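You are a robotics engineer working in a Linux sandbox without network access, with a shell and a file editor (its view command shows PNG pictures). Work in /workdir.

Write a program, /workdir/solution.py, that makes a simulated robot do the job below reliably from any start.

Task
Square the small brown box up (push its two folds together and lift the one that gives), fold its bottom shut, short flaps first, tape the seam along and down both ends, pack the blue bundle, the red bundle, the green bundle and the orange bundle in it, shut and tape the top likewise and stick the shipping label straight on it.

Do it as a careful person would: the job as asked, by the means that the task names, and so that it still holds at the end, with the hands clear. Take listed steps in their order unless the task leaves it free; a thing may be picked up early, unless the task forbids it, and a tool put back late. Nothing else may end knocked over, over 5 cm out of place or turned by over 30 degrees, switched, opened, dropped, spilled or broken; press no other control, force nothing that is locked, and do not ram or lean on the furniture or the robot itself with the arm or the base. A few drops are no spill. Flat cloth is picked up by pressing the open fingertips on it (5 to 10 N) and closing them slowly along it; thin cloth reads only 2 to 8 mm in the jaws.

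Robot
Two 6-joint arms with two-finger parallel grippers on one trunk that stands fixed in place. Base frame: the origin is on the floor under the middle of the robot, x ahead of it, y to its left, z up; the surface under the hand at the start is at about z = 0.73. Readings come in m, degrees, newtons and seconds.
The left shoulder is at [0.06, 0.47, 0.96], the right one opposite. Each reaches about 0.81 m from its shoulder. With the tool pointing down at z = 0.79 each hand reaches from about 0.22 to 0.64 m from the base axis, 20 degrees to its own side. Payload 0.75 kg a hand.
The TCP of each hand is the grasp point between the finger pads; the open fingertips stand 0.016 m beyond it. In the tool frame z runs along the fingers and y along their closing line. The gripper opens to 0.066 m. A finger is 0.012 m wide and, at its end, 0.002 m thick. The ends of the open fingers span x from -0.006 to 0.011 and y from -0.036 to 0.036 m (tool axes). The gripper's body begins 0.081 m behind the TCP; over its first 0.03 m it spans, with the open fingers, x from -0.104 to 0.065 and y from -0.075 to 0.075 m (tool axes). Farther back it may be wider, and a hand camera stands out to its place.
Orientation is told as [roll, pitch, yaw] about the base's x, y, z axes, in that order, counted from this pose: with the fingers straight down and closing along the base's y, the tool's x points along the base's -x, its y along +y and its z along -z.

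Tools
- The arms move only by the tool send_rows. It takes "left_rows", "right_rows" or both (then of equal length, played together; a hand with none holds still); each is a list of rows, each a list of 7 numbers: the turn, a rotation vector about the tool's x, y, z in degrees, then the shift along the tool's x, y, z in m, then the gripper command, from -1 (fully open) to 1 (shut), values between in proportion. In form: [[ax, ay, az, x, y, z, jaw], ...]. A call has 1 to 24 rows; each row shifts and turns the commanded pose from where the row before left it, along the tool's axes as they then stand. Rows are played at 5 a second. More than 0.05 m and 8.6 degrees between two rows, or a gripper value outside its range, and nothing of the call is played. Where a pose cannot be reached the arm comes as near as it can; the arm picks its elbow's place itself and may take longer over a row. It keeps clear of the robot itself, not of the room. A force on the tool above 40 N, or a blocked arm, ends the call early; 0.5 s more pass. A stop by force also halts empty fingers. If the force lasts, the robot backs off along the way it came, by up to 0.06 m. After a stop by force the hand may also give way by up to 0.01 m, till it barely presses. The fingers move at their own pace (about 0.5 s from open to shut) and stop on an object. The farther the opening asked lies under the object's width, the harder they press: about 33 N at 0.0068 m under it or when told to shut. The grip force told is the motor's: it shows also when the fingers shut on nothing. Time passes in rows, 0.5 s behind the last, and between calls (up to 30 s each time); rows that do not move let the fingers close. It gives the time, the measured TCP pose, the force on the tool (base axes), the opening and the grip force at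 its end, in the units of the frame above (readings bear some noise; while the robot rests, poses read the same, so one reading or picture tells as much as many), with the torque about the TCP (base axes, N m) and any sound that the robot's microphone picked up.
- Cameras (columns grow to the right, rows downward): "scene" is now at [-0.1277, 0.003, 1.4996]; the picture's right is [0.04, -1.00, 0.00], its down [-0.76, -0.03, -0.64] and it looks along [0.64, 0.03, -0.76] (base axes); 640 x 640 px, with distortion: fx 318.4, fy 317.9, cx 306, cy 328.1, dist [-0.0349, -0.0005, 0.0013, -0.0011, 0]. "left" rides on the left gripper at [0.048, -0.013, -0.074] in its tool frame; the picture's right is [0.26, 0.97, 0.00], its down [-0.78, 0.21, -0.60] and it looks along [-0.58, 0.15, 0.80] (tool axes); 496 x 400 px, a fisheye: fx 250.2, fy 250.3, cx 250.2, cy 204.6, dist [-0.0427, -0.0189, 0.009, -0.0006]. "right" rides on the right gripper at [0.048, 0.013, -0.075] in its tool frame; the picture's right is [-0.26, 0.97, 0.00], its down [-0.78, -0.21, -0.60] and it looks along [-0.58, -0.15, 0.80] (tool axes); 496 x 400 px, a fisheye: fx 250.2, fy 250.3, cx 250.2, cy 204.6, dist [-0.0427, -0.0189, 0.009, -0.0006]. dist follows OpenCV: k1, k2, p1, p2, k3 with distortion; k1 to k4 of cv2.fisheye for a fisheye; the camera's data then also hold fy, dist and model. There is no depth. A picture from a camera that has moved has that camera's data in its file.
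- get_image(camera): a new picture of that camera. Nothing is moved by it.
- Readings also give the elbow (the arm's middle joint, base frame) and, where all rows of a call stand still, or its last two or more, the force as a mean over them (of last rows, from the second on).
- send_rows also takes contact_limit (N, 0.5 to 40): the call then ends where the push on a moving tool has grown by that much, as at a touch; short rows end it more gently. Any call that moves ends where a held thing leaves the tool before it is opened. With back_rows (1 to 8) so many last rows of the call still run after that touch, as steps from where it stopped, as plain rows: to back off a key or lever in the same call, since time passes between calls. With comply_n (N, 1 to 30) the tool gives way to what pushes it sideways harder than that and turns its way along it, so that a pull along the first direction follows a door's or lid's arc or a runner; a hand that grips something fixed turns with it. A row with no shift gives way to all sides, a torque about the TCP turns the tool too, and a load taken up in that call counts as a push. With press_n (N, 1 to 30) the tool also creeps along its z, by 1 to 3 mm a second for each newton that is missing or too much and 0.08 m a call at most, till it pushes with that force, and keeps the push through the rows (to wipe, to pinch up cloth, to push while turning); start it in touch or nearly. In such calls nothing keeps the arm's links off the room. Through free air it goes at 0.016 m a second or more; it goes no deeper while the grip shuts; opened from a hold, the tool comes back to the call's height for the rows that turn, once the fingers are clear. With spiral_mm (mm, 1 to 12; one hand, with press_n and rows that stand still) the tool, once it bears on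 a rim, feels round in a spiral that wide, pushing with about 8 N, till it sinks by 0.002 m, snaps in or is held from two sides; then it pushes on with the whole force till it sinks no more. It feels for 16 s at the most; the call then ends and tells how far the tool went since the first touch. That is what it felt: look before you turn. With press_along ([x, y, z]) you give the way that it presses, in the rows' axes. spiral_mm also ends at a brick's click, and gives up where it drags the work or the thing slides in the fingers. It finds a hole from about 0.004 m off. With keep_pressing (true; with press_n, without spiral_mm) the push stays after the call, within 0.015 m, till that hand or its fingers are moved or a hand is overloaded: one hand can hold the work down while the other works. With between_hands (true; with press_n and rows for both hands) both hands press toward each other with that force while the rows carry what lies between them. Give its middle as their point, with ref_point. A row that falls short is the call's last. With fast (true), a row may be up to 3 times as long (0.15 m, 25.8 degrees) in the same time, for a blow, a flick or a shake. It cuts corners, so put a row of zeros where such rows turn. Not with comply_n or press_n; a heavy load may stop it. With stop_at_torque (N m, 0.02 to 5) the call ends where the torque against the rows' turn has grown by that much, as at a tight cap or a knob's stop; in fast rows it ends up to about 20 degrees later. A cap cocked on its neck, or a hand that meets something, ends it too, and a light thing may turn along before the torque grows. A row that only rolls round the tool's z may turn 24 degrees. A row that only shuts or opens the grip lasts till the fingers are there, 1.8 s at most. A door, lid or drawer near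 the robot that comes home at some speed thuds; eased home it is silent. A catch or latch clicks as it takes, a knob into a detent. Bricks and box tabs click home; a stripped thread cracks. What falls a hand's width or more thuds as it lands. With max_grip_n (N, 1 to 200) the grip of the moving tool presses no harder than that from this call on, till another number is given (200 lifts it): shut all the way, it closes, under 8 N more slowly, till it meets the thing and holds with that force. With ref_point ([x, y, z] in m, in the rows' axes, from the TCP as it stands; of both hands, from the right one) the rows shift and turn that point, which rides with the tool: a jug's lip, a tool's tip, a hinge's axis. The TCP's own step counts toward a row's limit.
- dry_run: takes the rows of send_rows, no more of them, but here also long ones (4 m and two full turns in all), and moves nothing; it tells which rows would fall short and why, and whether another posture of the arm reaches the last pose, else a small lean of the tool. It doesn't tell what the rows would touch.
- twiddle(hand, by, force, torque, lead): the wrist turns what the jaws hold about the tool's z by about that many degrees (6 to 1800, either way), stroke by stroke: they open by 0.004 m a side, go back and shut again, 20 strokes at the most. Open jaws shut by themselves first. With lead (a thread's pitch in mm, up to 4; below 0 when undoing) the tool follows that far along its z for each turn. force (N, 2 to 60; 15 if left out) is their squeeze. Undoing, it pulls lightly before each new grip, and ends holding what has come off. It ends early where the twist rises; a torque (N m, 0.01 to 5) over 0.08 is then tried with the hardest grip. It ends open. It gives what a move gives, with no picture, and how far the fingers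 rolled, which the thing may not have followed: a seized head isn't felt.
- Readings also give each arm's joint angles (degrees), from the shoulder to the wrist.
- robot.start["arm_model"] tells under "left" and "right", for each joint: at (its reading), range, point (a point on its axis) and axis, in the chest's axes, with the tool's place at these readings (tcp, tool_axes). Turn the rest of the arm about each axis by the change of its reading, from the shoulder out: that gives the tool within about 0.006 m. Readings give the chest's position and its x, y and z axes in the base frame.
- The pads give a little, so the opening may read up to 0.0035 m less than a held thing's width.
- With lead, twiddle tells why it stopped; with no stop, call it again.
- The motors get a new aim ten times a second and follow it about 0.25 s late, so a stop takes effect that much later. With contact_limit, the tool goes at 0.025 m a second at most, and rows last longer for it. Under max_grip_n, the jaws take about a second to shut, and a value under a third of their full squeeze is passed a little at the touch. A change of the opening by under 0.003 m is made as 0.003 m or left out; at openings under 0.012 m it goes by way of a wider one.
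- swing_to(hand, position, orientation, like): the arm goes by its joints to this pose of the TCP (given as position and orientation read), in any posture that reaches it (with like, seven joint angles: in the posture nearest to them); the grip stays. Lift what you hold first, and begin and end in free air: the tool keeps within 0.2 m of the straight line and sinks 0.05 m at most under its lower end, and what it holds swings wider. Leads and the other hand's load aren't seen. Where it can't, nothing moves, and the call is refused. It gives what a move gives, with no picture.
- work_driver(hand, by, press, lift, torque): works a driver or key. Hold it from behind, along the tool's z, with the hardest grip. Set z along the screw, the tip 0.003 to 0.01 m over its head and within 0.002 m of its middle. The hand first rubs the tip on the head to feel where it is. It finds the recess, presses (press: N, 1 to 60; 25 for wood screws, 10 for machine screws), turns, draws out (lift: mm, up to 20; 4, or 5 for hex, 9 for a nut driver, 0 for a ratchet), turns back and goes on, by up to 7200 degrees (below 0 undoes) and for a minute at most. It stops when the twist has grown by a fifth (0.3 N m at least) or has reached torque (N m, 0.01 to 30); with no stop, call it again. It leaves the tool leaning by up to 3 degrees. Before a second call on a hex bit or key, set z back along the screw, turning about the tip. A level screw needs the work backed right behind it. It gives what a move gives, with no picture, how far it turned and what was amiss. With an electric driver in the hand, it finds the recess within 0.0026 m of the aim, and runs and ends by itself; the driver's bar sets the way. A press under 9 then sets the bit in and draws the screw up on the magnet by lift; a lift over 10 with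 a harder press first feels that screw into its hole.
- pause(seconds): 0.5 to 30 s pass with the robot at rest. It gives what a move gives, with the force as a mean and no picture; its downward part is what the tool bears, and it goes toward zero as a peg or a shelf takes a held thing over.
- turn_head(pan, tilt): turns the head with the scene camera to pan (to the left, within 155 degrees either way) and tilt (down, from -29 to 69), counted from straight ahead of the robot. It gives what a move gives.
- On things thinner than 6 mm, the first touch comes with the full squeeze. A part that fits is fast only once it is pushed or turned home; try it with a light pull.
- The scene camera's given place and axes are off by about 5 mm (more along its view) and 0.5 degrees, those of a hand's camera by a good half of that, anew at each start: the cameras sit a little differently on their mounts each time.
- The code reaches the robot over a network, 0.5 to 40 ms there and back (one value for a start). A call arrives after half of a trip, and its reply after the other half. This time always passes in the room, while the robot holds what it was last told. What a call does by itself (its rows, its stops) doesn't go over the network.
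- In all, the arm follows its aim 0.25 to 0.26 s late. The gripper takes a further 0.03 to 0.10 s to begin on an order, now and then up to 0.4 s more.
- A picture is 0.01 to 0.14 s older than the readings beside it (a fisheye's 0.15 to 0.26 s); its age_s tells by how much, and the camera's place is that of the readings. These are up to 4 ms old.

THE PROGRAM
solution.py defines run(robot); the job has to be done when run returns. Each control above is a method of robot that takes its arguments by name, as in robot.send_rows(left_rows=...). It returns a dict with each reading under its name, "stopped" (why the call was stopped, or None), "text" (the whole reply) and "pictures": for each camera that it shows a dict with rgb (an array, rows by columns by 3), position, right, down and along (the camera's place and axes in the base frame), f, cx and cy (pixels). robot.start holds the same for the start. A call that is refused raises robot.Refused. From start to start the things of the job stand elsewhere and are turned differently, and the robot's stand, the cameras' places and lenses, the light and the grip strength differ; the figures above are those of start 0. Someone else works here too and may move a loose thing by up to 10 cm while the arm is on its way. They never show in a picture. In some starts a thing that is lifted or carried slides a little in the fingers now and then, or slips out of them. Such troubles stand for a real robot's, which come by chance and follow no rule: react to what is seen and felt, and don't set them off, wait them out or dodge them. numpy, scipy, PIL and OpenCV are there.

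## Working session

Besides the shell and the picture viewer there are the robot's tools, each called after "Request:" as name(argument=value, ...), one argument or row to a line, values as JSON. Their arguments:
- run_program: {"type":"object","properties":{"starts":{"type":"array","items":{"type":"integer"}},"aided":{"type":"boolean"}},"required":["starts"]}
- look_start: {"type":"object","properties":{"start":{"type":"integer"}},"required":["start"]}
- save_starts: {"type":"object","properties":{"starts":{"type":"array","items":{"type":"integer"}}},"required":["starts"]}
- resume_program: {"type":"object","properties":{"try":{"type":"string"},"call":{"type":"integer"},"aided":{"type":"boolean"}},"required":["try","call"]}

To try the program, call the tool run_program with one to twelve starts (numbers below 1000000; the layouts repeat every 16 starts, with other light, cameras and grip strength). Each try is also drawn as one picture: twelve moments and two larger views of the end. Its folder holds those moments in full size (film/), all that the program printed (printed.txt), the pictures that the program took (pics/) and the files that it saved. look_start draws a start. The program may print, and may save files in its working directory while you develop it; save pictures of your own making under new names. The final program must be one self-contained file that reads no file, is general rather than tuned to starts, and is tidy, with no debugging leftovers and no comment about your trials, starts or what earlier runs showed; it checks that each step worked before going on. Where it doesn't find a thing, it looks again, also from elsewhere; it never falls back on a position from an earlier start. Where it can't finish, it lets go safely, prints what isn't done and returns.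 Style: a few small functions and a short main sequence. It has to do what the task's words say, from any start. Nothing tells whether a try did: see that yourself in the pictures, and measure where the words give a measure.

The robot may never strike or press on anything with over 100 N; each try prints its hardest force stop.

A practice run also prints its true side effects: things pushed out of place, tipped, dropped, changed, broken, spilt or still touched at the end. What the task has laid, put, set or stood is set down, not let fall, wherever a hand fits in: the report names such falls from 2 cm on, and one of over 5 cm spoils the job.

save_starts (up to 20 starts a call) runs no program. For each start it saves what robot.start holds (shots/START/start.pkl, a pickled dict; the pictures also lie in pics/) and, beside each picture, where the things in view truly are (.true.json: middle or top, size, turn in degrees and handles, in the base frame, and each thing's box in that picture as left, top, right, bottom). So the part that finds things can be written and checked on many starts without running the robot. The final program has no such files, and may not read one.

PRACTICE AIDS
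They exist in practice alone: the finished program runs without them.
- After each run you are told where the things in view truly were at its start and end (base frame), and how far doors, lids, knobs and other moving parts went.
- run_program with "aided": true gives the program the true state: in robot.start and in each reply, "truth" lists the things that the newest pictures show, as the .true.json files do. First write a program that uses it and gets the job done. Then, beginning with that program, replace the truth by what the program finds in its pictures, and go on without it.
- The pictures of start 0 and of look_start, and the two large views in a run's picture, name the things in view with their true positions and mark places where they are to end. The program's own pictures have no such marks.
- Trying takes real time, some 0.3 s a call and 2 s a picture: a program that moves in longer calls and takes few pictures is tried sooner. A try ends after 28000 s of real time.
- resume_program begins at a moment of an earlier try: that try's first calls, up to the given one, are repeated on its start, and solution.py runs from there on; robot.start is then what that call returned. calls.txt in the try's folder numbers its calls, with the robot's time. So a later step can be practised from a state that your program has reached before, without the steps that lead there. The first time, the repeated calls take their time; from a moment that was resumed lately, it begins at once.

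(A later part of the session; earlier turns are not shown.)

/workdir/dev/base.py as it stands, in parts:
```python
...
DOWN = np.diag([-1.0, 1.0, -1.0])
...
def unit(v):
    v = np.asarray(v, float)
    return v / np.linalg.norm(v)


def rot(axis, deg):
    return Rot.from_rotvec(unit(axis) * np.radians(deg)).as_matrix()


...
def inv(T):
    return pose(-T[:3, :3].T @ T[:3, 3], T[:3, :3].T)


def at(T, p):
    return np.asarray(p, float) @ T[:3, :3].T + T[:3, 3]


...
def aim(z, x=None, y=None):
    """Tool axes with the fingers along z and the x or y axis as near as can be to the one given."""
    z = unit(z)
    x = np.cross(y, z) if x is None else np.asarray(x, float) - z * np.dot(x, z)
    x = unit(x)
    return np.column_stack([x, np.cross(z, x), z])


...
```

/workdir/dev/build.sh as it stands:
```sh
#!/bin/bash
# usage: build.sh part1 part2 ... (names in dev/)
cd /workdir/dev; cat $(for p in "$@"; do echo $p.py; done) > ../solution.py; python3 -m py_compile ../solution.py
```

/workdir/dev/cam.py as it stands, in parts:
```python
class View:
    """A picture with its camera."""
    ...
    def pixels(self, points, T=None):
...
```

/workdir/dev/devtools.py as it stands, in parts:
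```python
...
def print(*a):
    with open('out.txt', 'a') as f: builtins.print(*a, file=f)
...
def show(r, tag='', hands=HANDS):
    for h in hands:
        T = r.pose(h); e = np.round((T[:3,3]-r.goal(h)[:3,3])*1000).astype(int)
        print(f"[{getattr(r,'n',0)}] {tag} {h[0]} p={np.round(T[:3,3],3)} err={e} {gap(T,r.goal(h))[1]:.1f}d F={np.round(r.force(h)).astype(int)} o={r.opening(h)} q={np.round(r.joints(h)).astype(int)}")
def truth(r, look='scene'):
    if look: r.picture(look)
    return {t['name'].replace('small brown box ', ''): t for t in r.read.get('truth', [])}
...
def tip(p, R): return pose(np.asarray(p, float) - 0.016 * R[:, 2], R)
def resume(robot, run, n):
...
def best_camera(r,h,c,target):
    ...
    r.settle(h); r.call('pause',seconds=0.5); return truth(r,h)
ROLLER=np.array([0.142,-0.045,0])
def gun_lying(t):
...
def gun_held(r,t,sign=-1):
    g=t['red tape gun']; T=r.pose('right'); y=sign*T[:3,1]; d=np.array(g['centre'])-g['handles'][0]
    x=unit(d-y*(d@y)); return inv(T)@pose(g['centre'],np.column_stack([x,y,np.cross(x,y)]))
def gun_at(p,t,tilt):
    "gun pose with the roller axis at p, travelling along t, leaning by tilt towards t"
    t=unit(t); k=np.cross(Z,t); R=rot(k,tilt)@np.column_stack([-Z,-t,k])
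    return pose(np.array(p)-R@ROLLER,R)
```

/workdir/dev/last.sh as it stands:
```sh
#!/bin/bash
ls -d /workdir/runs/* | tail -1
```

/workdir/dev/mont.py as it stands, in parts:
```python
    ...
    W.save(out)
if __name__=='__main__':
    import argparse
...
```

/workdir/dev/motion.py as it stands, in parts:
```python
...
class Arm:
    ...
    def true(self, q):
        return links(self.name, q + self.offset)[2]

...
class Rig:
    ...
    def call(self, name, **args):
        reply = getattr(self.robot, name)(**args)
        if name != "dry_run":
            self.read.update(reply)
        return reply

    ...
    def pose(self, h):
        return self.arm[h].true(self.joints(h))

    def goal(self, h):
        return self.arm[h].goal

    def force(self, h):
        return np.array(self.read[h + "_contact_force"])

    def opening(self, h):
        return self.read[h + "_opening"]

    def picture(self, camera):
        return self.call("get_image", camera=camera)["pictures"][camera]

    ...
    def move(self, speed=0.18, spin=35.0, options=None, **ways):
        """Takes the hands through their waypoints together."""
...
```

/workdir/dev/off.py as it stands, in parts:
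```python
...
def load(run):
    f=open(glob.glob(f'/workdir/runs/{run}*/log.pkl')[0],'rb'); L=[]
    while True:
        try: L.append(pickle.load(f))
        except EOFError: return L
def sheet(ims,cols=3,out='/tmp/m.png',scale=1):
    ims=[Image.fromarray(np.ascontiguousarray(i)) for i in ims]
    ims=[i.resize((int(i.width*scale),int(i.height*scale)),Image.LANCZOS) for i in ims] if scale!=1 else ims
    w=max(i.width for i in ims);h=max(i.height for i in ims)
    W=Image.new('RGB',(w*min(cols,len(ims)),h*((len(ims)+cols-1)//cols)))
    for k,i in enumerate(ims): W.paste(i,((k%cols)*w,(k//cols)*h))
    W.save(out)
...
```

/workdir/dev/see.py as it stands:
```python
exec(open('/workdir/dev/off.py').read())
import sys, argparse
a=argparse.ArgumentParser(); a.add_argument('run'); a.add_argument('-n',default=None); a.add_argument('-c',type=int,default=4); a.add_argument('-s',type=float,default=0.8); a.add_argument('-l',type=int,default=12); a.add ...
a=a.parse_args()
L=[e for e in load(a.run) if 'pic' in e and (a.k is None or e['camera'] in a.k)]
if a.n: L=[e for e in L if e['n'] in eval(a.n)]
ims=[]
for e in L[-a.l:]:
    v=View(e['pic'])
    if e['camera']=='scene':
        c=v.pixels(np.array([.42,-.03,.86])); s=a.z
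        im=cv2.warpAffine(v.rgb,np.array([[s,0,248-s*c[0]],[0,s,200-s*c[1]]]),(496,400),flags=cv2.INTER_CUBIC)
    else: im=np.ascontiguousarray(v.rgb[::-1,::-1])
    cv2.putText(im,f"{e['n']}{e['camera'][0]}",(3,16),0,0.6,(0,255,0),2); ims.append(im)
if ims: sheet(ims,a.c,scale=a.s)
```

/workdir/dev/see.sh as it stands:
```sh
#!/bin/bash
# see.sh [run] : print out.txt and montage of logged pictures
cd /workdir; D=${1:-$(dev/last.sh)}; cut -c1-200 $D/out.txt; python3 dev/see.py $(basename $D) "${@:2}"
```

View /tmp/m.png

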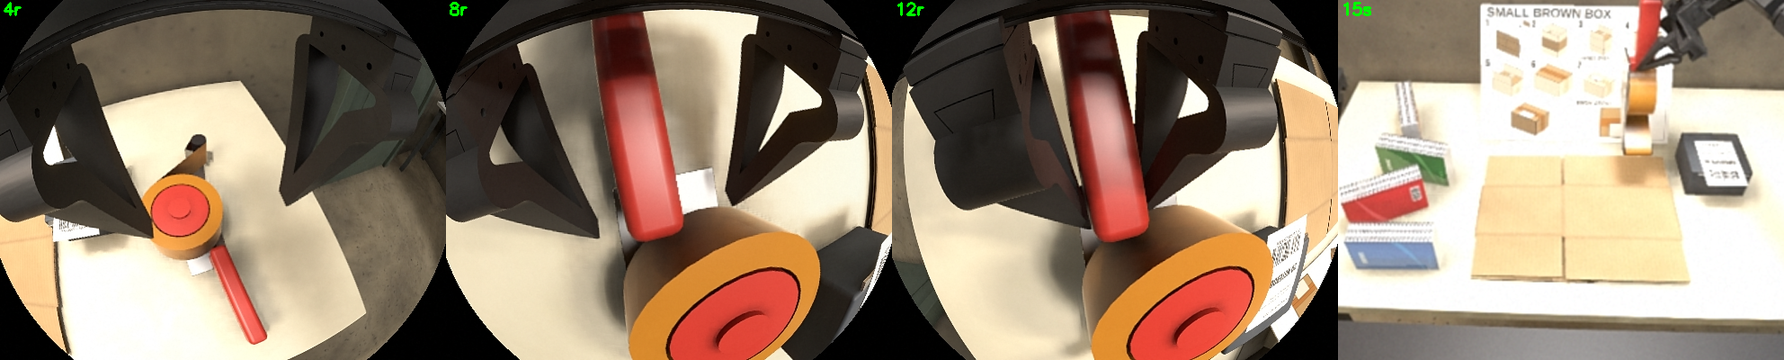

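```bash
cd /workdir
cat >> dev/devtools.py <<'EOF'
def gunshow(r,tag='',cam='scene'):
    t=truth(r,cam)
    if 'red tape gun' not in t: print(tag,'no gun'); return t
    G=r.pose('right')@gun_held(r,t); g=t['red tape gun']
    e=np.round((r.pose('right')[:3,3]-r.goal('right')[:3,3])*1000).astype(int)
    print(f"[{r.n}] {tag} roller={np.round(at(G,ROLLER),3)} nose={np.round(G[:3,0],2)} err={e} F={np.round(r.force('right')).astype(int)} o={r.opening('right')}", [ (k,v['centre'],v.get('size')) for k,v in t.items() if 'tape' in k and 'gun' not in k or 'strip' in k])
    return t
EOF
cat > dev/e11.py <<'EOF'
def run(robot):
    r = resume(robot,'021',15)
    H=gun_held(r,truth(r)); r.mem['H']=H
    R=aim([0.25,-0.6,-0.72],x=-Z)
    r.arm['left'].jaw=-1
    r.move(left=tip([0.47,-0.03,0.80],R)); r.move(left=tip([0.47,-0.03,0.732],R),speed=0.05); show(r)
    def go(x,z,tilt=0,tag=''):
        r.move(right=gun_at([x,-0.17,z+0.743+0.0115],-X,tilt)@inv(H),speed=0.05,spin=20); gunshow(r,tag); r.picture('left')
    go(0.56,0.02,0,'above'); go(0.56,-0.006,0,'press'); go(0.52,-0.006,0,'roll'); go(0.48,-0.006,0,'roll'); go(0.48,0.02,0,'lift'); go(0.45,0.02,0,'pull'); go(0.42,-0.006,0,'down')
    go(0.42,-0.006,-20,'tilt');go(0.42,-0.004,-33,'tilt');go(0.41,-0.002,-38,'tilt'); go(0.39,0.0,-38,'pull'); go(0.39,0.05,-20,'up')
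EOF
dev/build.sh base motion devtools e11; python3 dev/fake.py 021 15
```

```text
dry ok: calls 39 time 23
```

Request:
resume_program(
  try="021_start2",
  call=15,
  aided=true,
)

```text
start 2: the program ran to its end; ended at 48 s after 39 calls; force stops 0; side effects: ship back is still touched; ship gun is still touched; picture: runs/022_start2/film.png
truly, at the start (base frame, m): small brown box middle [0.446, 0.022, 0.732], turned -90.0 degrees; blue bundle middle [0.331, 0.26, 0.78], turned -88.0 degrees; small brown box inside top [0.391, 0.022, 0.816], turned -90.0 degrees; red bundle middle [0.433, 0.305, 0.78], turned 116.0 degrees; green bundle middle [0.531, 0.269, 0.78], turned -101.0 degrees; orange bundle middle [0.657, 0.312, 0.78], turned -161.0 degrees; shipping label middle [0.521, -0.34, 0.805], turned -90.0 degrees; small brown box back bottom flap middle [0.343, -0.142, 0.741], turned to 0.0 degrees (shut 90.0, open 0.0); small brown box back wall middle [0.446, -0.142, 0.741], turned to 178.0 degrees (shut 90.0, open 0.0); small brown box front bottom flap middle [0.343, 0.022, 0.732], turned to 0.0 degrees (shut 90.0, open 0.0); small brown box left bottom flap middle [0.347, 0.05, 0.739], turned to 0.0 degrees (shut 90.0, open 0.0); small brown box left wall middle [0.446, 0.05, 0.739], turned to 2.0 degrees (shut 90.0, open 0.0); small brown box back top flap middle [0.549, -0.142, 0.741], turned to 0.0 degrees (shut 90.0, open 0.0); small brown box front top flap middle [0.549, 0.022, 0.732], turned to 0.0 degrees (shut 90.0, open 0.0); small brown box left top flap middle [0.545, 0.05, 0.739], turned to 0.0 degrees (shut 90.0, open 0.0); label feeder middle [0.547, -0.34, 0.767], turned -90.0 degrees
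truly, at the end (base frame, m): blue bundle middle [0.331, 0.26, 0.78], turned -88.0 degrees; small brown box inside top [0.397, 0.016, 0.816], turned -90.0 degrees; red bundle middle [0.433, 0.305, 0.78], turned 116.0 degrees; green bundle middle [0.531, 0.269, 0.78], turned -101.0 degrees; orange bundle middle [0.657, 0.312, 0.78], turned -161.0 degrees; shipping label middle [0.521, -0.34, 0.805], turned -90.0 degrees; red tape gun middle [0.48, -0.174, 0.914], turned -176.0 degrees; small brown box left wall middle [0.451, 0.043, 0.739], turned to 2.0 degrees (shut 90.0, open 0.0); small brown box front top flap middle [0.554, 0.015, 0.732], turned to 0.0 degrees (shut 90.0, open 0.0); small brown box left top flap middle [0.55, 0.043, 0.739], turned to 0.0 degrees (shut 90.0, open 0.0); small brown box back wall middle [0.45, -0.149, 0.741], turned to 178.0 degrees (shut 90.0, open 0.0); small brown box front bottom flap middle [0.349, 0.016, 0.732], turned to 0.0 degrees (shut 90.0, open 0.0); small brown box left bottom flap middle [0.353, 0.044, 0.739], turned to 0.0 degrees (shut 90.0, open 0.0); small brown box back top flap middle [0.553, -0.15, 0.741], turned to 0.4 degrees (shut 90.0, open 0.0); small brown box back bottom flap middle [0.348, -0.149, 0.741], turned to 0.0 degrees (shut 90.0, open 0.0); leaflet middle [0.735, -0.06, 0.863], turned -90.0 degrees
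truly, parts that move: small brown box back bottom flap turns from 90 (shut) to 0 (open) degrees: 0 at the start, 0 to 0 on the way, 0 at the end; small brown box back wall turns from 90 (shut) to 0 (open) degrees: 178 at the start, 178 to 178 on the way, 178 at the end; small brown box front bottom flap turns from 90 (shut) to 0 (open) degrees: 0 at the start, 0 to 0 on the way, 0 at the end; small brown box left bottom flap turns from 90 (shut) to 0 (open) degrees: 0 at the start, 0 to 0 on the way, 0 at the end; small brown box left wall turns from 90 (shut) to 0 (open) degrees: 2 at the start, 2 to 2 on the way, 2 at the end; small brown box back top flap turns from 90 (shut) to 0 (open) degrees: 0 at the start, 0 to 0.5 on the way, 0.4 at the end; small brown box front top flap turns from 90 (shut) to 0 (open) degrees: 0 at the start, 0 to 0 on the way, 0 at the end; small brown box left top flap turns from 90 (shut) to 0 (open) degrees: 0 at the start, 0 to 0 on the way, 0 at the end
```

```bash
cd /workdir && dev/see.sh "" -l 12 -s 0.9 -c 4 -k left
```

```text
[18]  l p=[ 0.47  -0.025  0.758] err=[ 4 -5 14] 1.3d F=[-7  7 12] o=0.066 q=[ 46  54  75  55  17 -69]
[18]  r p=[ 0.558 -0.161  1.031] err=[-2  4 -7] 1.1d F=[-3 -1 -3] o=0.0217 q=[ 19  37  51  43  79 -75]
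[20] above roller=[ 0.556 -0.176  0.767] nose=[-0.01 -0.02 -1.  ] err=[-1 -2 -8] F=[-13  -4  -4] o=0.0217 []
[23] press roller=[ 0.558 -0.17   0.751] nose=[-0.  0. -1.] err=[ 1 -1  3] F=[1 1 5] o=0.0217 []
[26] roll roller=[ 0.519 -0.17   0.752] nose=[ 0.  0. -1.] err=[ 1 -1  3] F=[12  3  1] o=0.0217 []
[29] roll roller=[ 0.481 -0.17   0.752] nose=[ 0.  0. -1.] err=[ 2 -1  3] F=[10  3  0] o=0.0217 []
[32] lift roller=[ 0.474 -0.173  0.767] nose=[-0.01 -0.01 -1.  ] err=[-2 -1 -9] F=[  2   0 -10] o=0.0217 []
[35] pull roller=[ 0.445 -0.173  0.767] nose=[-0.01 -0.01 -1.  ] err=[-1 -2 -8] F=[10  4 -6] o=0.0217 []
[38] down roller=[ 0.419 -0.168  0.752] nose=[ 0.    0.01 -1.  ] err=[ 1 -1  2] F=[8 2 0] o=0.0217 []
[41] tilt roller=[ 0.415 -0.174  0.747] nose=[-0.35 -0.02 -0.94] err=[-2  1 -1] F=[-10  -2  -1] o=0.0217 []
[44] tilt roller=[ 0.418 -0.178  0.745] nose=[-0.55 -0.03 -0.84] err=[-1 -2 -4] F=[-15  -4  -2] o=0.0217 []
[47] tilt roller=[ 0.411 -0.178  0.747] nose=[-0.61 -0.03 -0.79] err=[ 1 -2 -3] F=[-16  -4   0] o=0.0217 []
[50] pull roller=[ 0.389 -0.178  0.747] nose=[-0.62 -0.03 -0.79] err=[-1 -1 -6] F=[16  5 -6] o=0.0217 []
[53] up roller=[ 0.388 -0.178  0.797] nose=[-0.35 -0.03 -0.94] err=[ 0 -1 -8] F=[12  3 -6] o=0.0217 []
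```

View /tmp/m.png

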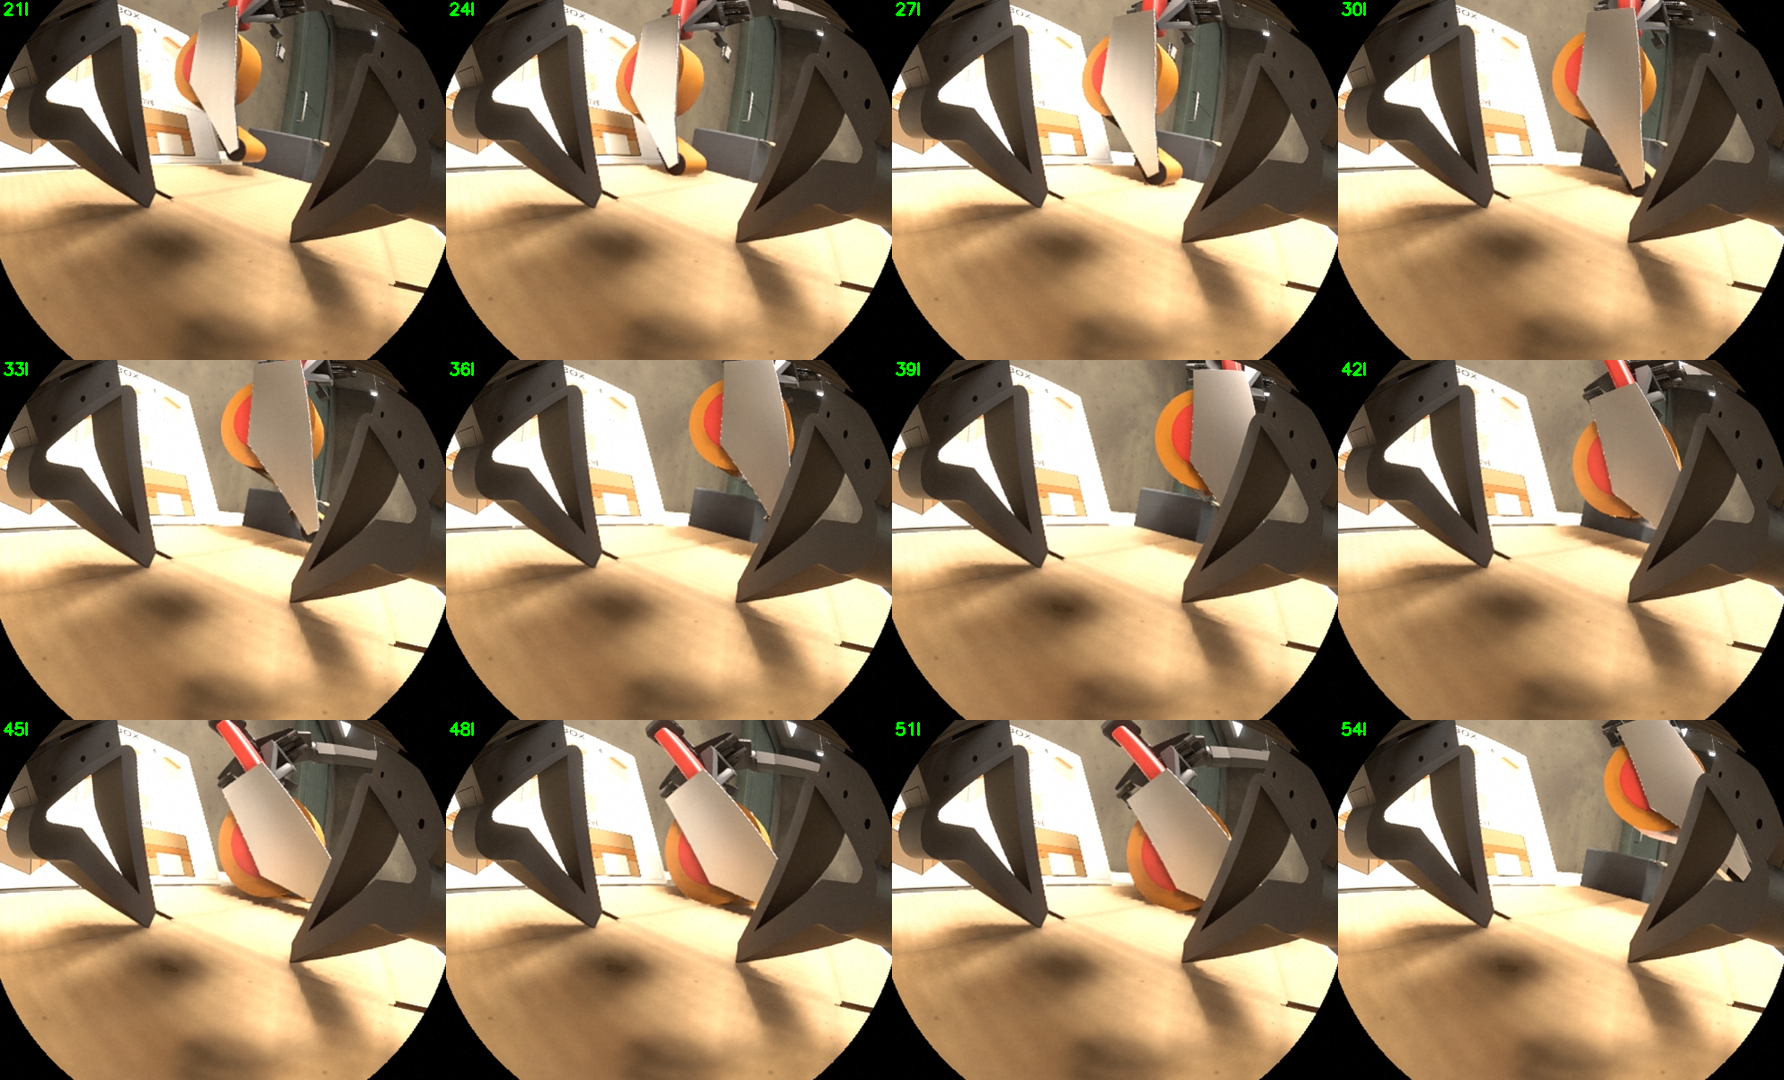

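```bash
cd /workdir && cat > dev/crop.py <<'EOF'
# crop.py run "n,n,n" x y z halfwidth_m [cols] : zoom on a world point in logged pictures
exec(open('/workdir/dev/off.py').read())
import sys
L={e['n']:e for e in load(sys.argv[1]) if 'pic' in e}
p=np.array(eval(sys.argv[3])); hw=float(sys.argv[4]); ims=[]; S=int(sys.argv[6]) if len(sys.argv)>6 else 400
ns=[n for n in L if L[n]['camera']==sys.argv[2]] if sys.argv[2] in ('scene','left','right') else eval('['+sys.argv[2]+']')
for n in ns:
    v=View(L[n]['pic']); o=v.T[:3,3]; a=unit(p-o); R=aim(a,y=-Z); d=np.linalg.norm(p-o)
    g=np.linspace(-hw,hw,S); P=o+(a*d+g[None,:,None]*R[:,0]+g[:,None,None]*R[:,1])
    px=v.pixels(P).astype(np.float32); im=cv2.remap(v.rgb,px[...,0],px[...,1],cv2.INTER_CUBIC)
    cv2.putText(im,f"{n}{L[n]['camera'][0]}",(3,16),0,0.6,(0,255,0),2); ims.append(im)
sheet(ims,int(sys.argv[5]) if len(sys.argv)>5 else 4)
EOF
python3 dev/crop.py 022 23,29,35,53,24,27,30,33 .52,-.17,.76 0.08
```

```text
(no output)
```

View /tmp/m.png

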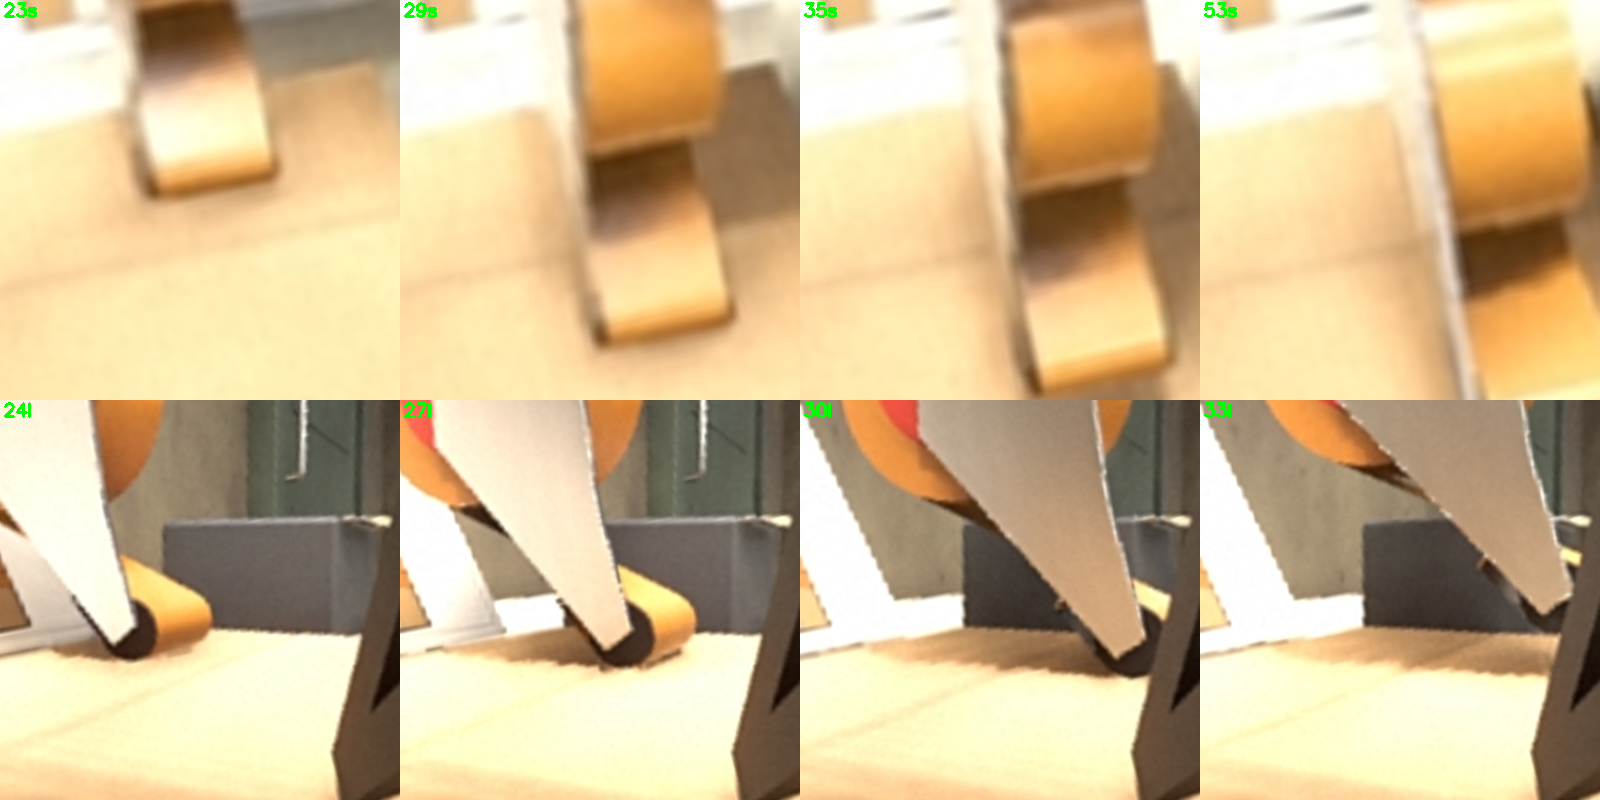

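```bash
cd /workdir && sed -i 's/^ROLLER=np.array(\[0.142,-0.045,0\])/ROLLER=np.array([0.140,-0.050,0])/' dev/devtools.py && cat > dev/e11.py <<'EOF'
def run(robot):
    r = resume(robot,'022',18)
    H=r.mem['H']
    def go(x,y,z,tilt=0,look=True):
        r.move(right=gun_at([x,y,z+0.743+0.0115],-X,tilt)@inv(H),speed=0.05,spin=25)
        if look: gunshow(r); r.picture('left')
    for y,tilt,x0,x1,d in [(-0.13,0,0.55,0.49,0.022),(-0.17,30,0.55,0.49,0.018),(-0.21,-25,0.55,0.49,0.018),(-0.21,0,0.42,0.47,0.018)]:
        go(x0,y,0.03,tilt,0); go(x0,y,-d,tilt,0); r.call('pause',seconds=1.5); go(x1,y,-d,tilt); go(x1+0.2*(x1-x0),y,0.045,tilt)
EOF
dev/build.sh base motion devtools e11; python3 dev/fake.py 022 18
```

```text
Traceback (most recent call last):
  File "/workdir/dev/fake.py", line 50, in <module>
    f=Fake(); G['run'](f); print('dry ok: calls',f.calls,'time',round(f.t))
              ~~~~~~~~^^^
  File "/workdir/solution.py", line 369, in run
    go(x0,y,0.03,tilt,0); go(x0,y,-d,tilt,0); r.call('pause',seconds=1.5); go(x1,y,-d,tilt); go(x1+0.2*(x1-x0),y,0.045,tilt)
    ~~^^^^^^^^^^^^^^^^^^
  File "/workdir/solution.py", line 366, in go
    r.move(right=gun_at([x,y,z+0.743+0.0115],-X,tilt)@inv(H),speed=0.05,spin=25)
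    ~~~~~~^^^^^^^^^^^^^^^^^^^^^^^^^^^^^^^^^^^^^^^^^^^^^^^^^^^^^^^^^^^^^^^^^^^^^^
  File "/workdir/solution.py", line 247, in move
    turns = np.abs(np.diff(self.arm[h].follow(path), axis=0)).max(axis=1)
                           ~~~~~~~~~~~~~~~~~~^^^^^^
  File "/workdir/solution.py", line 154, in follow
    qs.append(self.solve(T, qs[-1]))
              ~~~~~~~~~~^^^^^^^^^^^
  File "/workdir/solution.py", line 148, in solve
    raise Failed(f"the {self.name} hand does not reach {np.round(T[:3, 3], 3)}")
<run_path>.Failed: the right hand does not reach [ 0.61  -0.201  0.944]
```

Request:
resume_program(
  try="022_start2",
  call=18,
  aided=true,
)

```text
start 2: the program crashed; ended at 48 s after 18 calls; force stops 0; side effects: ship back is still touched; ship gun is still touched; picture: runs/023_start2/film.png
truly, at the start (base frame, m): small brown box middle [0.446, 0.022, 0.732], turned -90.0 degrees; blue bundle middle [0.331, 0.26, 0.78], turned -88.0 degrees; small brown box inside top [0.391, 0.022, 0.816], turned -90.0 degrees; red bundle middle [0.433, 0.305, 0.78], turned 116.0 degrees; green bundle middle [0.531, 0.269, 0.78], turned -101.0 degrees; orange bundle middle [0.657, 0.312, 0.78], turned -161.0 degrees; shipping label middle [0.521, -0.34, 0.805], turned -90.0 degrees; small brown box back bottom flap middle [0.343, -0.142, 0.741], turned to 0.0 degrees (shut 90.0, open 0.0); small brown box back wall middle [0.446, -0.142, 0.741], turned to 178.0 degrees (shut 90.0, open 0.0); small brown box front bottom flap middle [0.343, 0.022, 0.732], turned to 0.0 degrees (shut 90.0, open 0.0); small brown box left bottom flap middle [0.347, 0.05, 0.739], turned to 0.0 degrees (shut 90.0, open 0.0); small brown box left wall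 middle [0.446, 0.05, 0.739], turned to 2.0 degrees (shut 90.0, open 0.0); small brown box back top flap middle [0.549, -0.142, 0.741], turned to 0.0 degrees (shut 90.0, open 0.0); small brown box front top flap middle [0.549, 0.022, 0.732], turned to 0.0 degrees (shut 90.0, open 0.0); small brown box left top flap middle [0.545, 0.05, 0.739], turned to 0.0 degrees (shut 90.0, open 0.0); label feeder middle [0.547, -0.34, 0.767], turned -90.0 degrees
truly, at the end (base frame, m): blue bundle middle [0.331, 0.26, 0.78], turned -88.0 degrees; small brown box inside top [0.396, 0.016, 0.816], turned -90.0 degrees; red bundle middle [0.433, 0.305, 0.78], turned 116.0 degrees; green bundle middle [0.531, 0.269, 0.78], turned -101.0 degrees; orange bundle middle [0.657, 0.312, 0.78], turned -161.0 degrees; shipping label middle [0.521, -0.34, 0.805], turned -90.0 degrees; red tape gun middle [0.445, -0.168, 0.941], turned 0.0 degrees; small brown box left wall middle [0.451, 0.043, 0.739], turned to 2.0 degrees (shut 90.0, open 0.0); small brown box front top flap middle [0.553, 0.016, 0.732], turned to 0.0 degrees (shut 90.0, open 0.0); small brown box left top flap middle [0.549, 0.043, 0.739], turned to 0.0 degrees (shut 90.0, open 0.0); small brown box back wall middle [0.451, -0.149, 0.741], turned to 178.0 degrees (shut 90.0, open 0.0); small brown box front bottom flap middle [0.348, 0.016, 0.732], turned to 0.0 degrees (shut 90.0, open 0.0); small brown box left bottom flap middle [0.352, 0.043, 0.739], turned to 0.0 degrees (shut 90.0, open 0.0); small brown box back top flap middle [0.553, -0.149, 0.741], turned to 0.4 degrees (shut 90.0, open 0.0); small brown box back bottom flap middle [0.348, -0.149, 0.741], turned to 0.0 degrees (shut 90.0, open 0.0); leaflet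 middle [0.735, -0.06, 0.863], turned -90.0 degrees
truly, parts that move: small brown box back bottom flap turns from 90 (shut) to 0 (open) degrees: 0 at the start, 0 to 0 on the way, 0 at the end; small brown box back wall turns from 90 (shut) to 0 (open) degrees: 178 at the start, 178 to 178 on the way, 178 at the end; small brown box front bottom flap turns from 90 (shut) to 0 (open) degrees: 0 at the start, 0 to 0 on the way, 0 at the end; small brown box left bottom flap turns from 90 (shut) to 0 (open) degrees: 0 at the start, 0 to 0 on the way, 0 at the end; small brown box left wall turns from 90 (shut) to 0 (open) degrees: 2 at the start, 2 to 2 on the way, 2 at the end; small brown box back top flap turns from 90 (shut) to 0 (open) degrees: 0 at the start, 0 to 0.5 on the way, 0.4 at the end; small brown box front top flap turns from 90 (shut) to 0 (open) degrees: 0 at the start, 0 to 0 on the way, 0 at the end; small brown box left top flap turns from 90 (shut) to 0 (open) degrees: 0 at the start, 0 to 0 on the way, 0 at the end
Traceback (most recent call last):
  File "solution.py", line 369, in run
    go(x0,y,0.03,tilt,0); go(x0,y,-d,tilt,0); r.call('pause',seconds=1.5); go(x1,y,-d,tilt); go(x1+0.2*(x1-x0),y,0.045,tilt)
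    ~~^^^^^^^^^^^^^^^^^^
  File "solution.py", line 366, in go
    r.move(right=gun_at([x,y,z+0.743+0.0115],-X,tilt)@inv(H),speed=0.05,spin=25)
    ~~~~~~^^^^^^^^^^^^^^^^^^^^^^^^^^^^^^^^^^^^^^^^^^^^^^^^^^^^^^^^^^^^^^^^^^^^^^
  File "solution.py", line 247, in move
    turns = np.abs(np.diff(self.arm[h].follow(path), axis=0)).max(axis=1)
                           ~~~~~~~~~~~~~~~~~~^^^^^^
  File "solution.py", line 154, in follow
    qs.append(self.solve(T, qs[-1]))
              ~~~~~~~~~~^^^^^^^^^^^
  File "solution.py", line 148, in solve
    raise Failed(f"the {self.name} hand does not reach {np.round(T[:3, 3], 3)}")
<run_path>.Failed: the right hand does not reach [ 0.61  -0.201  0.944]
```

```bash
cd /workdir && cat $(dev/last.sh)/out.txt; python3 dev/crop.py 023 left .50,-.17,.78 0.11
```

```text
[23]  roller=[ 0.496 -0.128  0.751] nose=[ 0.02  0.   -1.  ] err=[ 6  0 19] F=[8 2 7] o=0.022 []
[26]  roller=[ 0.472 -0.14   0.79 ] nose=[-0.01 -0.04 -1.  ] err=[ -1  -2 -10] F=[ 3  0 -8] o=0.022 []
[32]  roller=[ 0.495 -0.16   0.756] nose=[ 0.53  0.03 -0.85] err=[ 5 -2 11] F=[6 1 4] o=0.0217 []
[35]  roller=[ 0.469 -0.169  0.794] nose=[ 0.49 -0.   -0.87] err=[-1 -2 -8] F=[  2   0 -10] o=0.0217 []
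```

View /tmp/m.png

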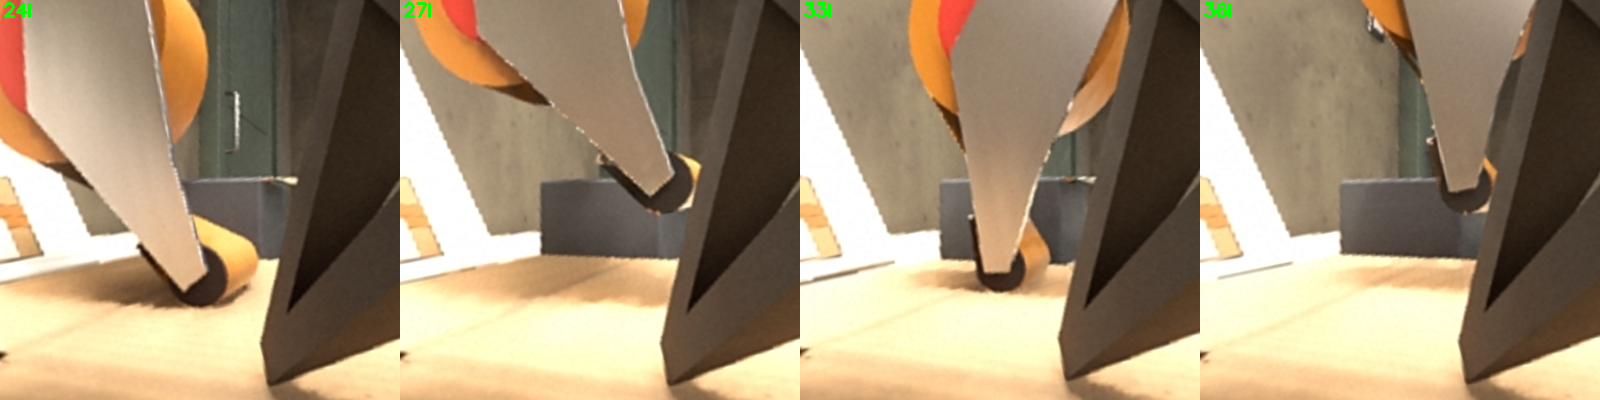

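```bash
cd /workdir && cat > dev/e11.py <<'EOF'
def run(robot):
    r = resume(robot,'021',15)
    H=gun_held(r,truth(r))
    r.move(left=best_camera(r,'left',[0.36,0.22,0.90],[0.42,-0.05,0.74])[1])
    def go(p,z,t,tilt=0,look=True):
        r.move(right=gun_at([p[0],p[1],z+0.743+0.0115],t,tilt)@inv(H),speed=0.05,spin=30)
        if look: gunshow(r); r.picture('left')
    for a,b,t,tilt,d in [((.44,.05),(.37,.05),-X,0,0.012),((.38,-.1),(.45,-.1),-X,0,0.012),((.45,-.15),(.39,-.15),-X,-28,0.012),((.32,-.22),(.32,-.14),Y,0,0.012),((.42,-.33),(.35,-.33),-X,0,0.024)]:
        a,b=np.array(a),np.array(b)
        go(a,0.03,t,tilt,0); go(a,-d,t,tilt,0); r.call('pause',seconds=1); go(b,-d,t,tilt); go(b+0.2*(b-a),0.045,t,tilt)
EOF
dev/build.sh base motion devtools e11; python3 dev/fake.py 021 15 2>&1 | tail -3
```

```text
dry ok: calls 50 time 59
```

Request:
resume_program(
  try="021_start2",
  call=15,
  aided=true,
)

```text
start 2: the program crashed; ended at 50 s after 21 calls; force stops 0; side effects: ship gun is still touched; picture: runs/024_start2/film.png
truly, at the start (base frame, m): small brown box middle [0.446, 0.022, 0.732], turned -90.0 degrees; blue bundle middle [0.331, 0.26, 0.78], turned -88.0 degrees; small brown box inside top [0.391, 0.022, 0.816], turned -90.0 degrees; red bundle middle [0.433, 0.305, 0.78], turned 116.0 degrees; green bundle middle [0.531, 0.269, 0.78], turned -101.0 degrees; orange bundle middle [0.657, 0.312, 0.78], turned -161.0 degrees; shipping label middle [0.521, -0.34, 0.805], turned -90.0 degrees; small brown box back bottom flap middle [0.343, -0.142, 0.741], turned to 0.0 degrees (shut 90.0, open 0.0); small brown box back wall middle [0.446, -0.142, 0.741], turned to 178.0 degrees (shut 90.0, open 0.0); small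 brown box front bottom flap middle [0.343, 0.022, 0.732], turned to 0.0 degrees (shut 90.0, open 0.0); small brown box left bottom flap middle [0.347, 0.05, 0.739], turned to 0.0 degrees (shut 90.0, open 0.0); small brown box left wall middle [0.446, 0.05, 0.739], turned to 2.0 degrees (shut 90.0, open 0.0); small brown box back top flap middle [0.549, -0.142, 0.741], turned to 0.0 degrees (shut 90.0, open 0.0); small brown box front top flap middle [0.549, 0.022, 0.732], turned to 0.0 degrees (shut 90.0, open 0.0); small brown box left top flap middle [0.545, 0.05, 0.739], turned to 0.0 degrees (shut 90.0, open 0.0); label feeder middle [0.547, -0.34, 0.767], turned -90.0 degrees
truly, at the end (base frame, m): small brown box middle [0.446, 0.022, 0.732], turned -90.0 degrees; blue bundle middle [0.331, 0.26, 0.78], turned -88.0 degrees; small brown box inside top [0.391, 0.022, 0.816], turned -90.0 degrees; red bundle middle [0.433, 0.305, 0.78], turned 116.0 degrees; green bundle middle [0.531, 0.269, 0.78], turned -101.0 degrees; orange bundle middle [0.657, 0.312, 0.78], turned -161.0 degrees; shipping label middle [0.521, -0.34, 0.805], turned -90.0 degrees; red tape gun middle [0.509, -0.103, 0.93], turned -149.0 degrees; small brown box left bottom flap middle [0.347, 0.05, 0.738], turned to 0.3 degrees (shut 90.0, open 0.0); small brown box left wall middle [0.446, 0.05, 0.739], turned to 2.0 degrees (shut 90.0, open 0.0); small brown box front bottom flap middle [0.343, 0.022, 0.732], turned to 0.0 degrees (shut 90.0, open 0.0); small brown box left top flap middle [0.545, 0.05, 0.739], turned to 0.0 degrees (shut 90.0, open 0.0); small brown box back wall middle [0.446, -0.142, 0.741], turned to 178.0 degrees (shut 90.0, open 0.0); small brown box back top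 flap middle [0.549, -0.142, 0.741], turned to 0.0 degrees (shut 90.0, open 0.0); small brown box front top flap middle [0.549, 0.023, 0.732], turned to 0.0 degrees (shut 90.0, open 0.0); small brown box back bottom flap middle [0.343, -0.142, 0.741], turned to 0.4 degrees (shut 90.0, open 0.0)
truly, parts that move: small brown box back bottom flap turns from 90 (shut) to 0 (open) degrees: 0 at the start, 0 to 0.5 on the way, 0.4 at the end; small brown box back wall turns from 90 (shut) to 0 (open) degrees: 178 at the start, 178 to 178 on the way, 178 at the end; small brown box front bottom flap turns from 90 (shut) to 0 (open) degrees: 0 at the start, 0 to 0 on the way, 0 at the end; small brown box left bottom flap turns from 90 (shut) to 0 (open) degrees: 0 at the start, 0 to 0.4 on the way, 0.3 at the end; small brown box left wall turns from 90 (shut) to 0 (open) degrees: 2 at the start, 2 to 2 on the way, 2 at the end; small brown box back top flap turns from 90 (shut) to 0 (open) degrees: 0 at the start, 0 to 0 on the way, 0 at the end; small brown box front top flap turns from 90 (shut) to 0 (open) degrees: 0 at the start, 0 to 0 on the way, 0 at the end; small brown box left top flap turns from 90 (shut) to 0 (open) degrees: 0 at the start, 0 to 0 on the way, 0 at the end
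Traceback (most recent call last):
  File "solution.py", line 371, in run
    go(a,0.03,t,tilt,0); go(a,-d,t,tilt,0); r.call('pause',seconds=1); go(b,-d,t,tilt); go(b+0.2*(b-a),0.045,t,tilt)
    ~~^^^^^^^^^^^^^^^^^
  File "solution.py", line 367, in go
    r.move(right=gun_at([p[0],p[1],z+0.743+0.0115],t,tilt)@inv(H),speed=0.05,spin=30)
    ~~~~~~^^^^^^^^^^^^^^^^^^^^^^^^^^^^^^^^^^^^^^^^^^^^^^^^^^^^^^^^^^^^^^^^^^^^^^^^^^^
  File "solution.py", line 247, in move
    turns = np.abs(np.diff(self.arm[h].follow(path), axis=0)).max(axis=1)
                           ~~~~~~~~~~~~~~~~~~^^^^^^
  File "solution.py", line 154, in follow
    qs.append(self.solve(T, qs[-1]))
              ~~~~~~~~~~^^^^^^^^^^^
  File "solution.py", line 148, in solve
    raise Failed(f"the {self.name} hand does not reach {np.round(T[:3, 3], 3)}")
<run_path>.Failed: the right hand does not reach [ 0.569 -0.15   0.93 ]
```

```bash
cd /workdir && dev/see.sh "" -l 12 -s 0.7 -c 5 -k left
```

```text
[23]  roller=[0.369 0.046 0.751] nose=[ 0.   -0.03 -1.  ] err=[2 1 7] F=[7 8 2] o=0.0217 []
[26]  roller=[0.351 0.035 0.79 ] nose=[-0.01 -0.07 -1.  ] err=[ -1  -1 -12] F=[ 1  1 -9] o=0.0217 []
[32]  roller=[ 0.441 -0.098  0.753] nose=[-0.01 -0.02 -1.  ] err=[-3  5  8] F=[-7 -4  5] o=0.0217 []
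[35]  roller=[ 0.457 -0.11   0.791] nose=[-0.01 -0.05 -1.  ] err=[ -2  -1 -10] F=[ 2  2 -9] o=0.022 []
```

View /tmp/m.png

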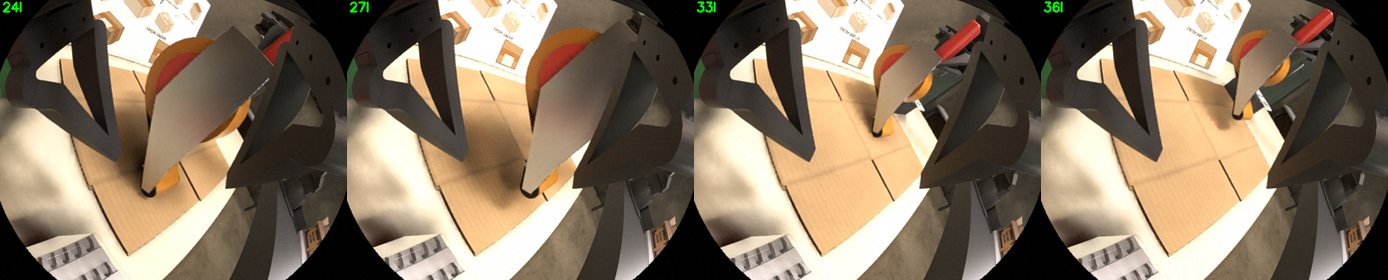

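```bash
cd /workdir
cat > dev/layouts.py <<'EOF'
exec(open('/workdir/dev/off.py').read())
import json
def things(s):
    T={}
    for f in glob.glob(f'/workdir/shots/{s}/pics/*.true.json'):
        d=json.load(open(f))
        for t in (d if isinstance(d,list) else d['things']): T[t['name']]=t
    return T
def rect(c,size,yaw):
    R=rot(Z,yaw)[:2,:2]; return np.array(c[:2])+np.array([[1,1],[1,-1],[-1,-1],[-1,1]])*np.array(size[:2])/2@R.T
if __name__=='__main__':
    ims=[]
    for s in range(16):
        T=things(s); im=np.full((250,440,3),255,np.uint8)
        f=lambda p: np.round(np.stack([220-p[:,1]*330,290-p[:,0]*330],1)).astype(np.int32)
        b=T['small brown box']; B=pose(b['centre'],rot(Z,b['yaw']+90))
        for P in ([[-.143,.11],[.143,.11],[.143,-.275],[-.143,-.275]],[[-.061,.11],[.061,.11],[.061,-.275],[-.061,-.275]]):
            cv2.polylines(im,[f(at(B,np.c_[P,np.zeros(4)]))],True,(160,100,0),1)
        gaps=[]
        for k,t in T.items():
            if 'box' in k or 'size' not in t: continue
            P=rect(t['centre'],t['size'],t['yaw']); col={'blue':(0,0,255),'red':(255,0,0),'green':(0,160,0),'orange':(255,140,0)}.get(k.split()[0],(0,0,0))
            cv2.polylines(im,[f(P)],True,col,1)
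            if 'bundle' in k:
                Q=at(inv(B),np.c_[np.concatenate([np.linspace(P[i],P[(i+1)%4],30) for i in range(4)]),np.zeros(120)]); Q=Q[np.abs(Q[:,0])<.07]
                if len(Q): gaps.append(Q[:,1].min()-.11)
        cv2.line(im,(0,int(290-.23*330)),(440,int(290-.23*330)),(128,128,128)); cv2.line(im,(220,240),(220,250),(0,0,0))
        cv2.putText(im,str(s),(3,16),0,0.6,(0,0,0),2); ims.append(im)
        lab=T.get('shipping label'); l=at(inv(B),lab['centre']) if lab else None
        print(s,b['centre'][:2],b['yaw'],'left gap',np.round(min(gaps),3) if gaps else None,'label',lab and (lab['centre'][:2],lab['yaw']),np.round(l[:2],3) if lab else '', 'leaf',T.get('leaflet',{}).get('centre'),T.get('leaflet',{}).get('yaw'),'gun',T.get('red tape gun',{}).get('centre'),T.get('red tape gun',{}).get('yaw'))
    sheet(ims,4)
EOF
python3 dev/layouts.py
```

```text
0 [0.374, -0.004] -67.0 left gap 0.043 label ([0.463, -0.37], -90.0) [-0.061 -0.372] leaf [0.71, -0.115, 0.863] -88.0 gun None None
1 [0.446, 0.023] -90.0 left gap 0.053 label ([0.521, -0.34], -90.0) [ 0.075 -0.363] leaf None None gun None None
2 [0.446, 0.022] -90.0 left gap 0.065 label ([0.521, -0.34], -90.0) [ 0.075 -0.362] leaf None None gun None None
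3 [0.446, 0.072] -90.0 left gap 0.025 label ([0.391, -0.267], -105.0) [-0.055 -0.339] leaf None None gun None None
4 [0.422, 0.032] -90.0 left gap 0.022 label ([0.48, -0.323], -99.0) [ 0.058 -0.355] leaf None None gun None None
5 [0.446, 0.072] -90.0 left gap 0.028 label ([0.49, -0.265], -93.0) [ 0.044 -0.337] leaf None None gun None NoneTraceback (most recent call last):
  File "/workdir/dev/layouts.py", line 16, in <module>
    b=T['small brown box']; B=pose(b['centre'],rot(Z,b['yaw']+90))
      ~^^^^^^^^^^^^^^^^^^^
KeyError: 'small brown box'
```

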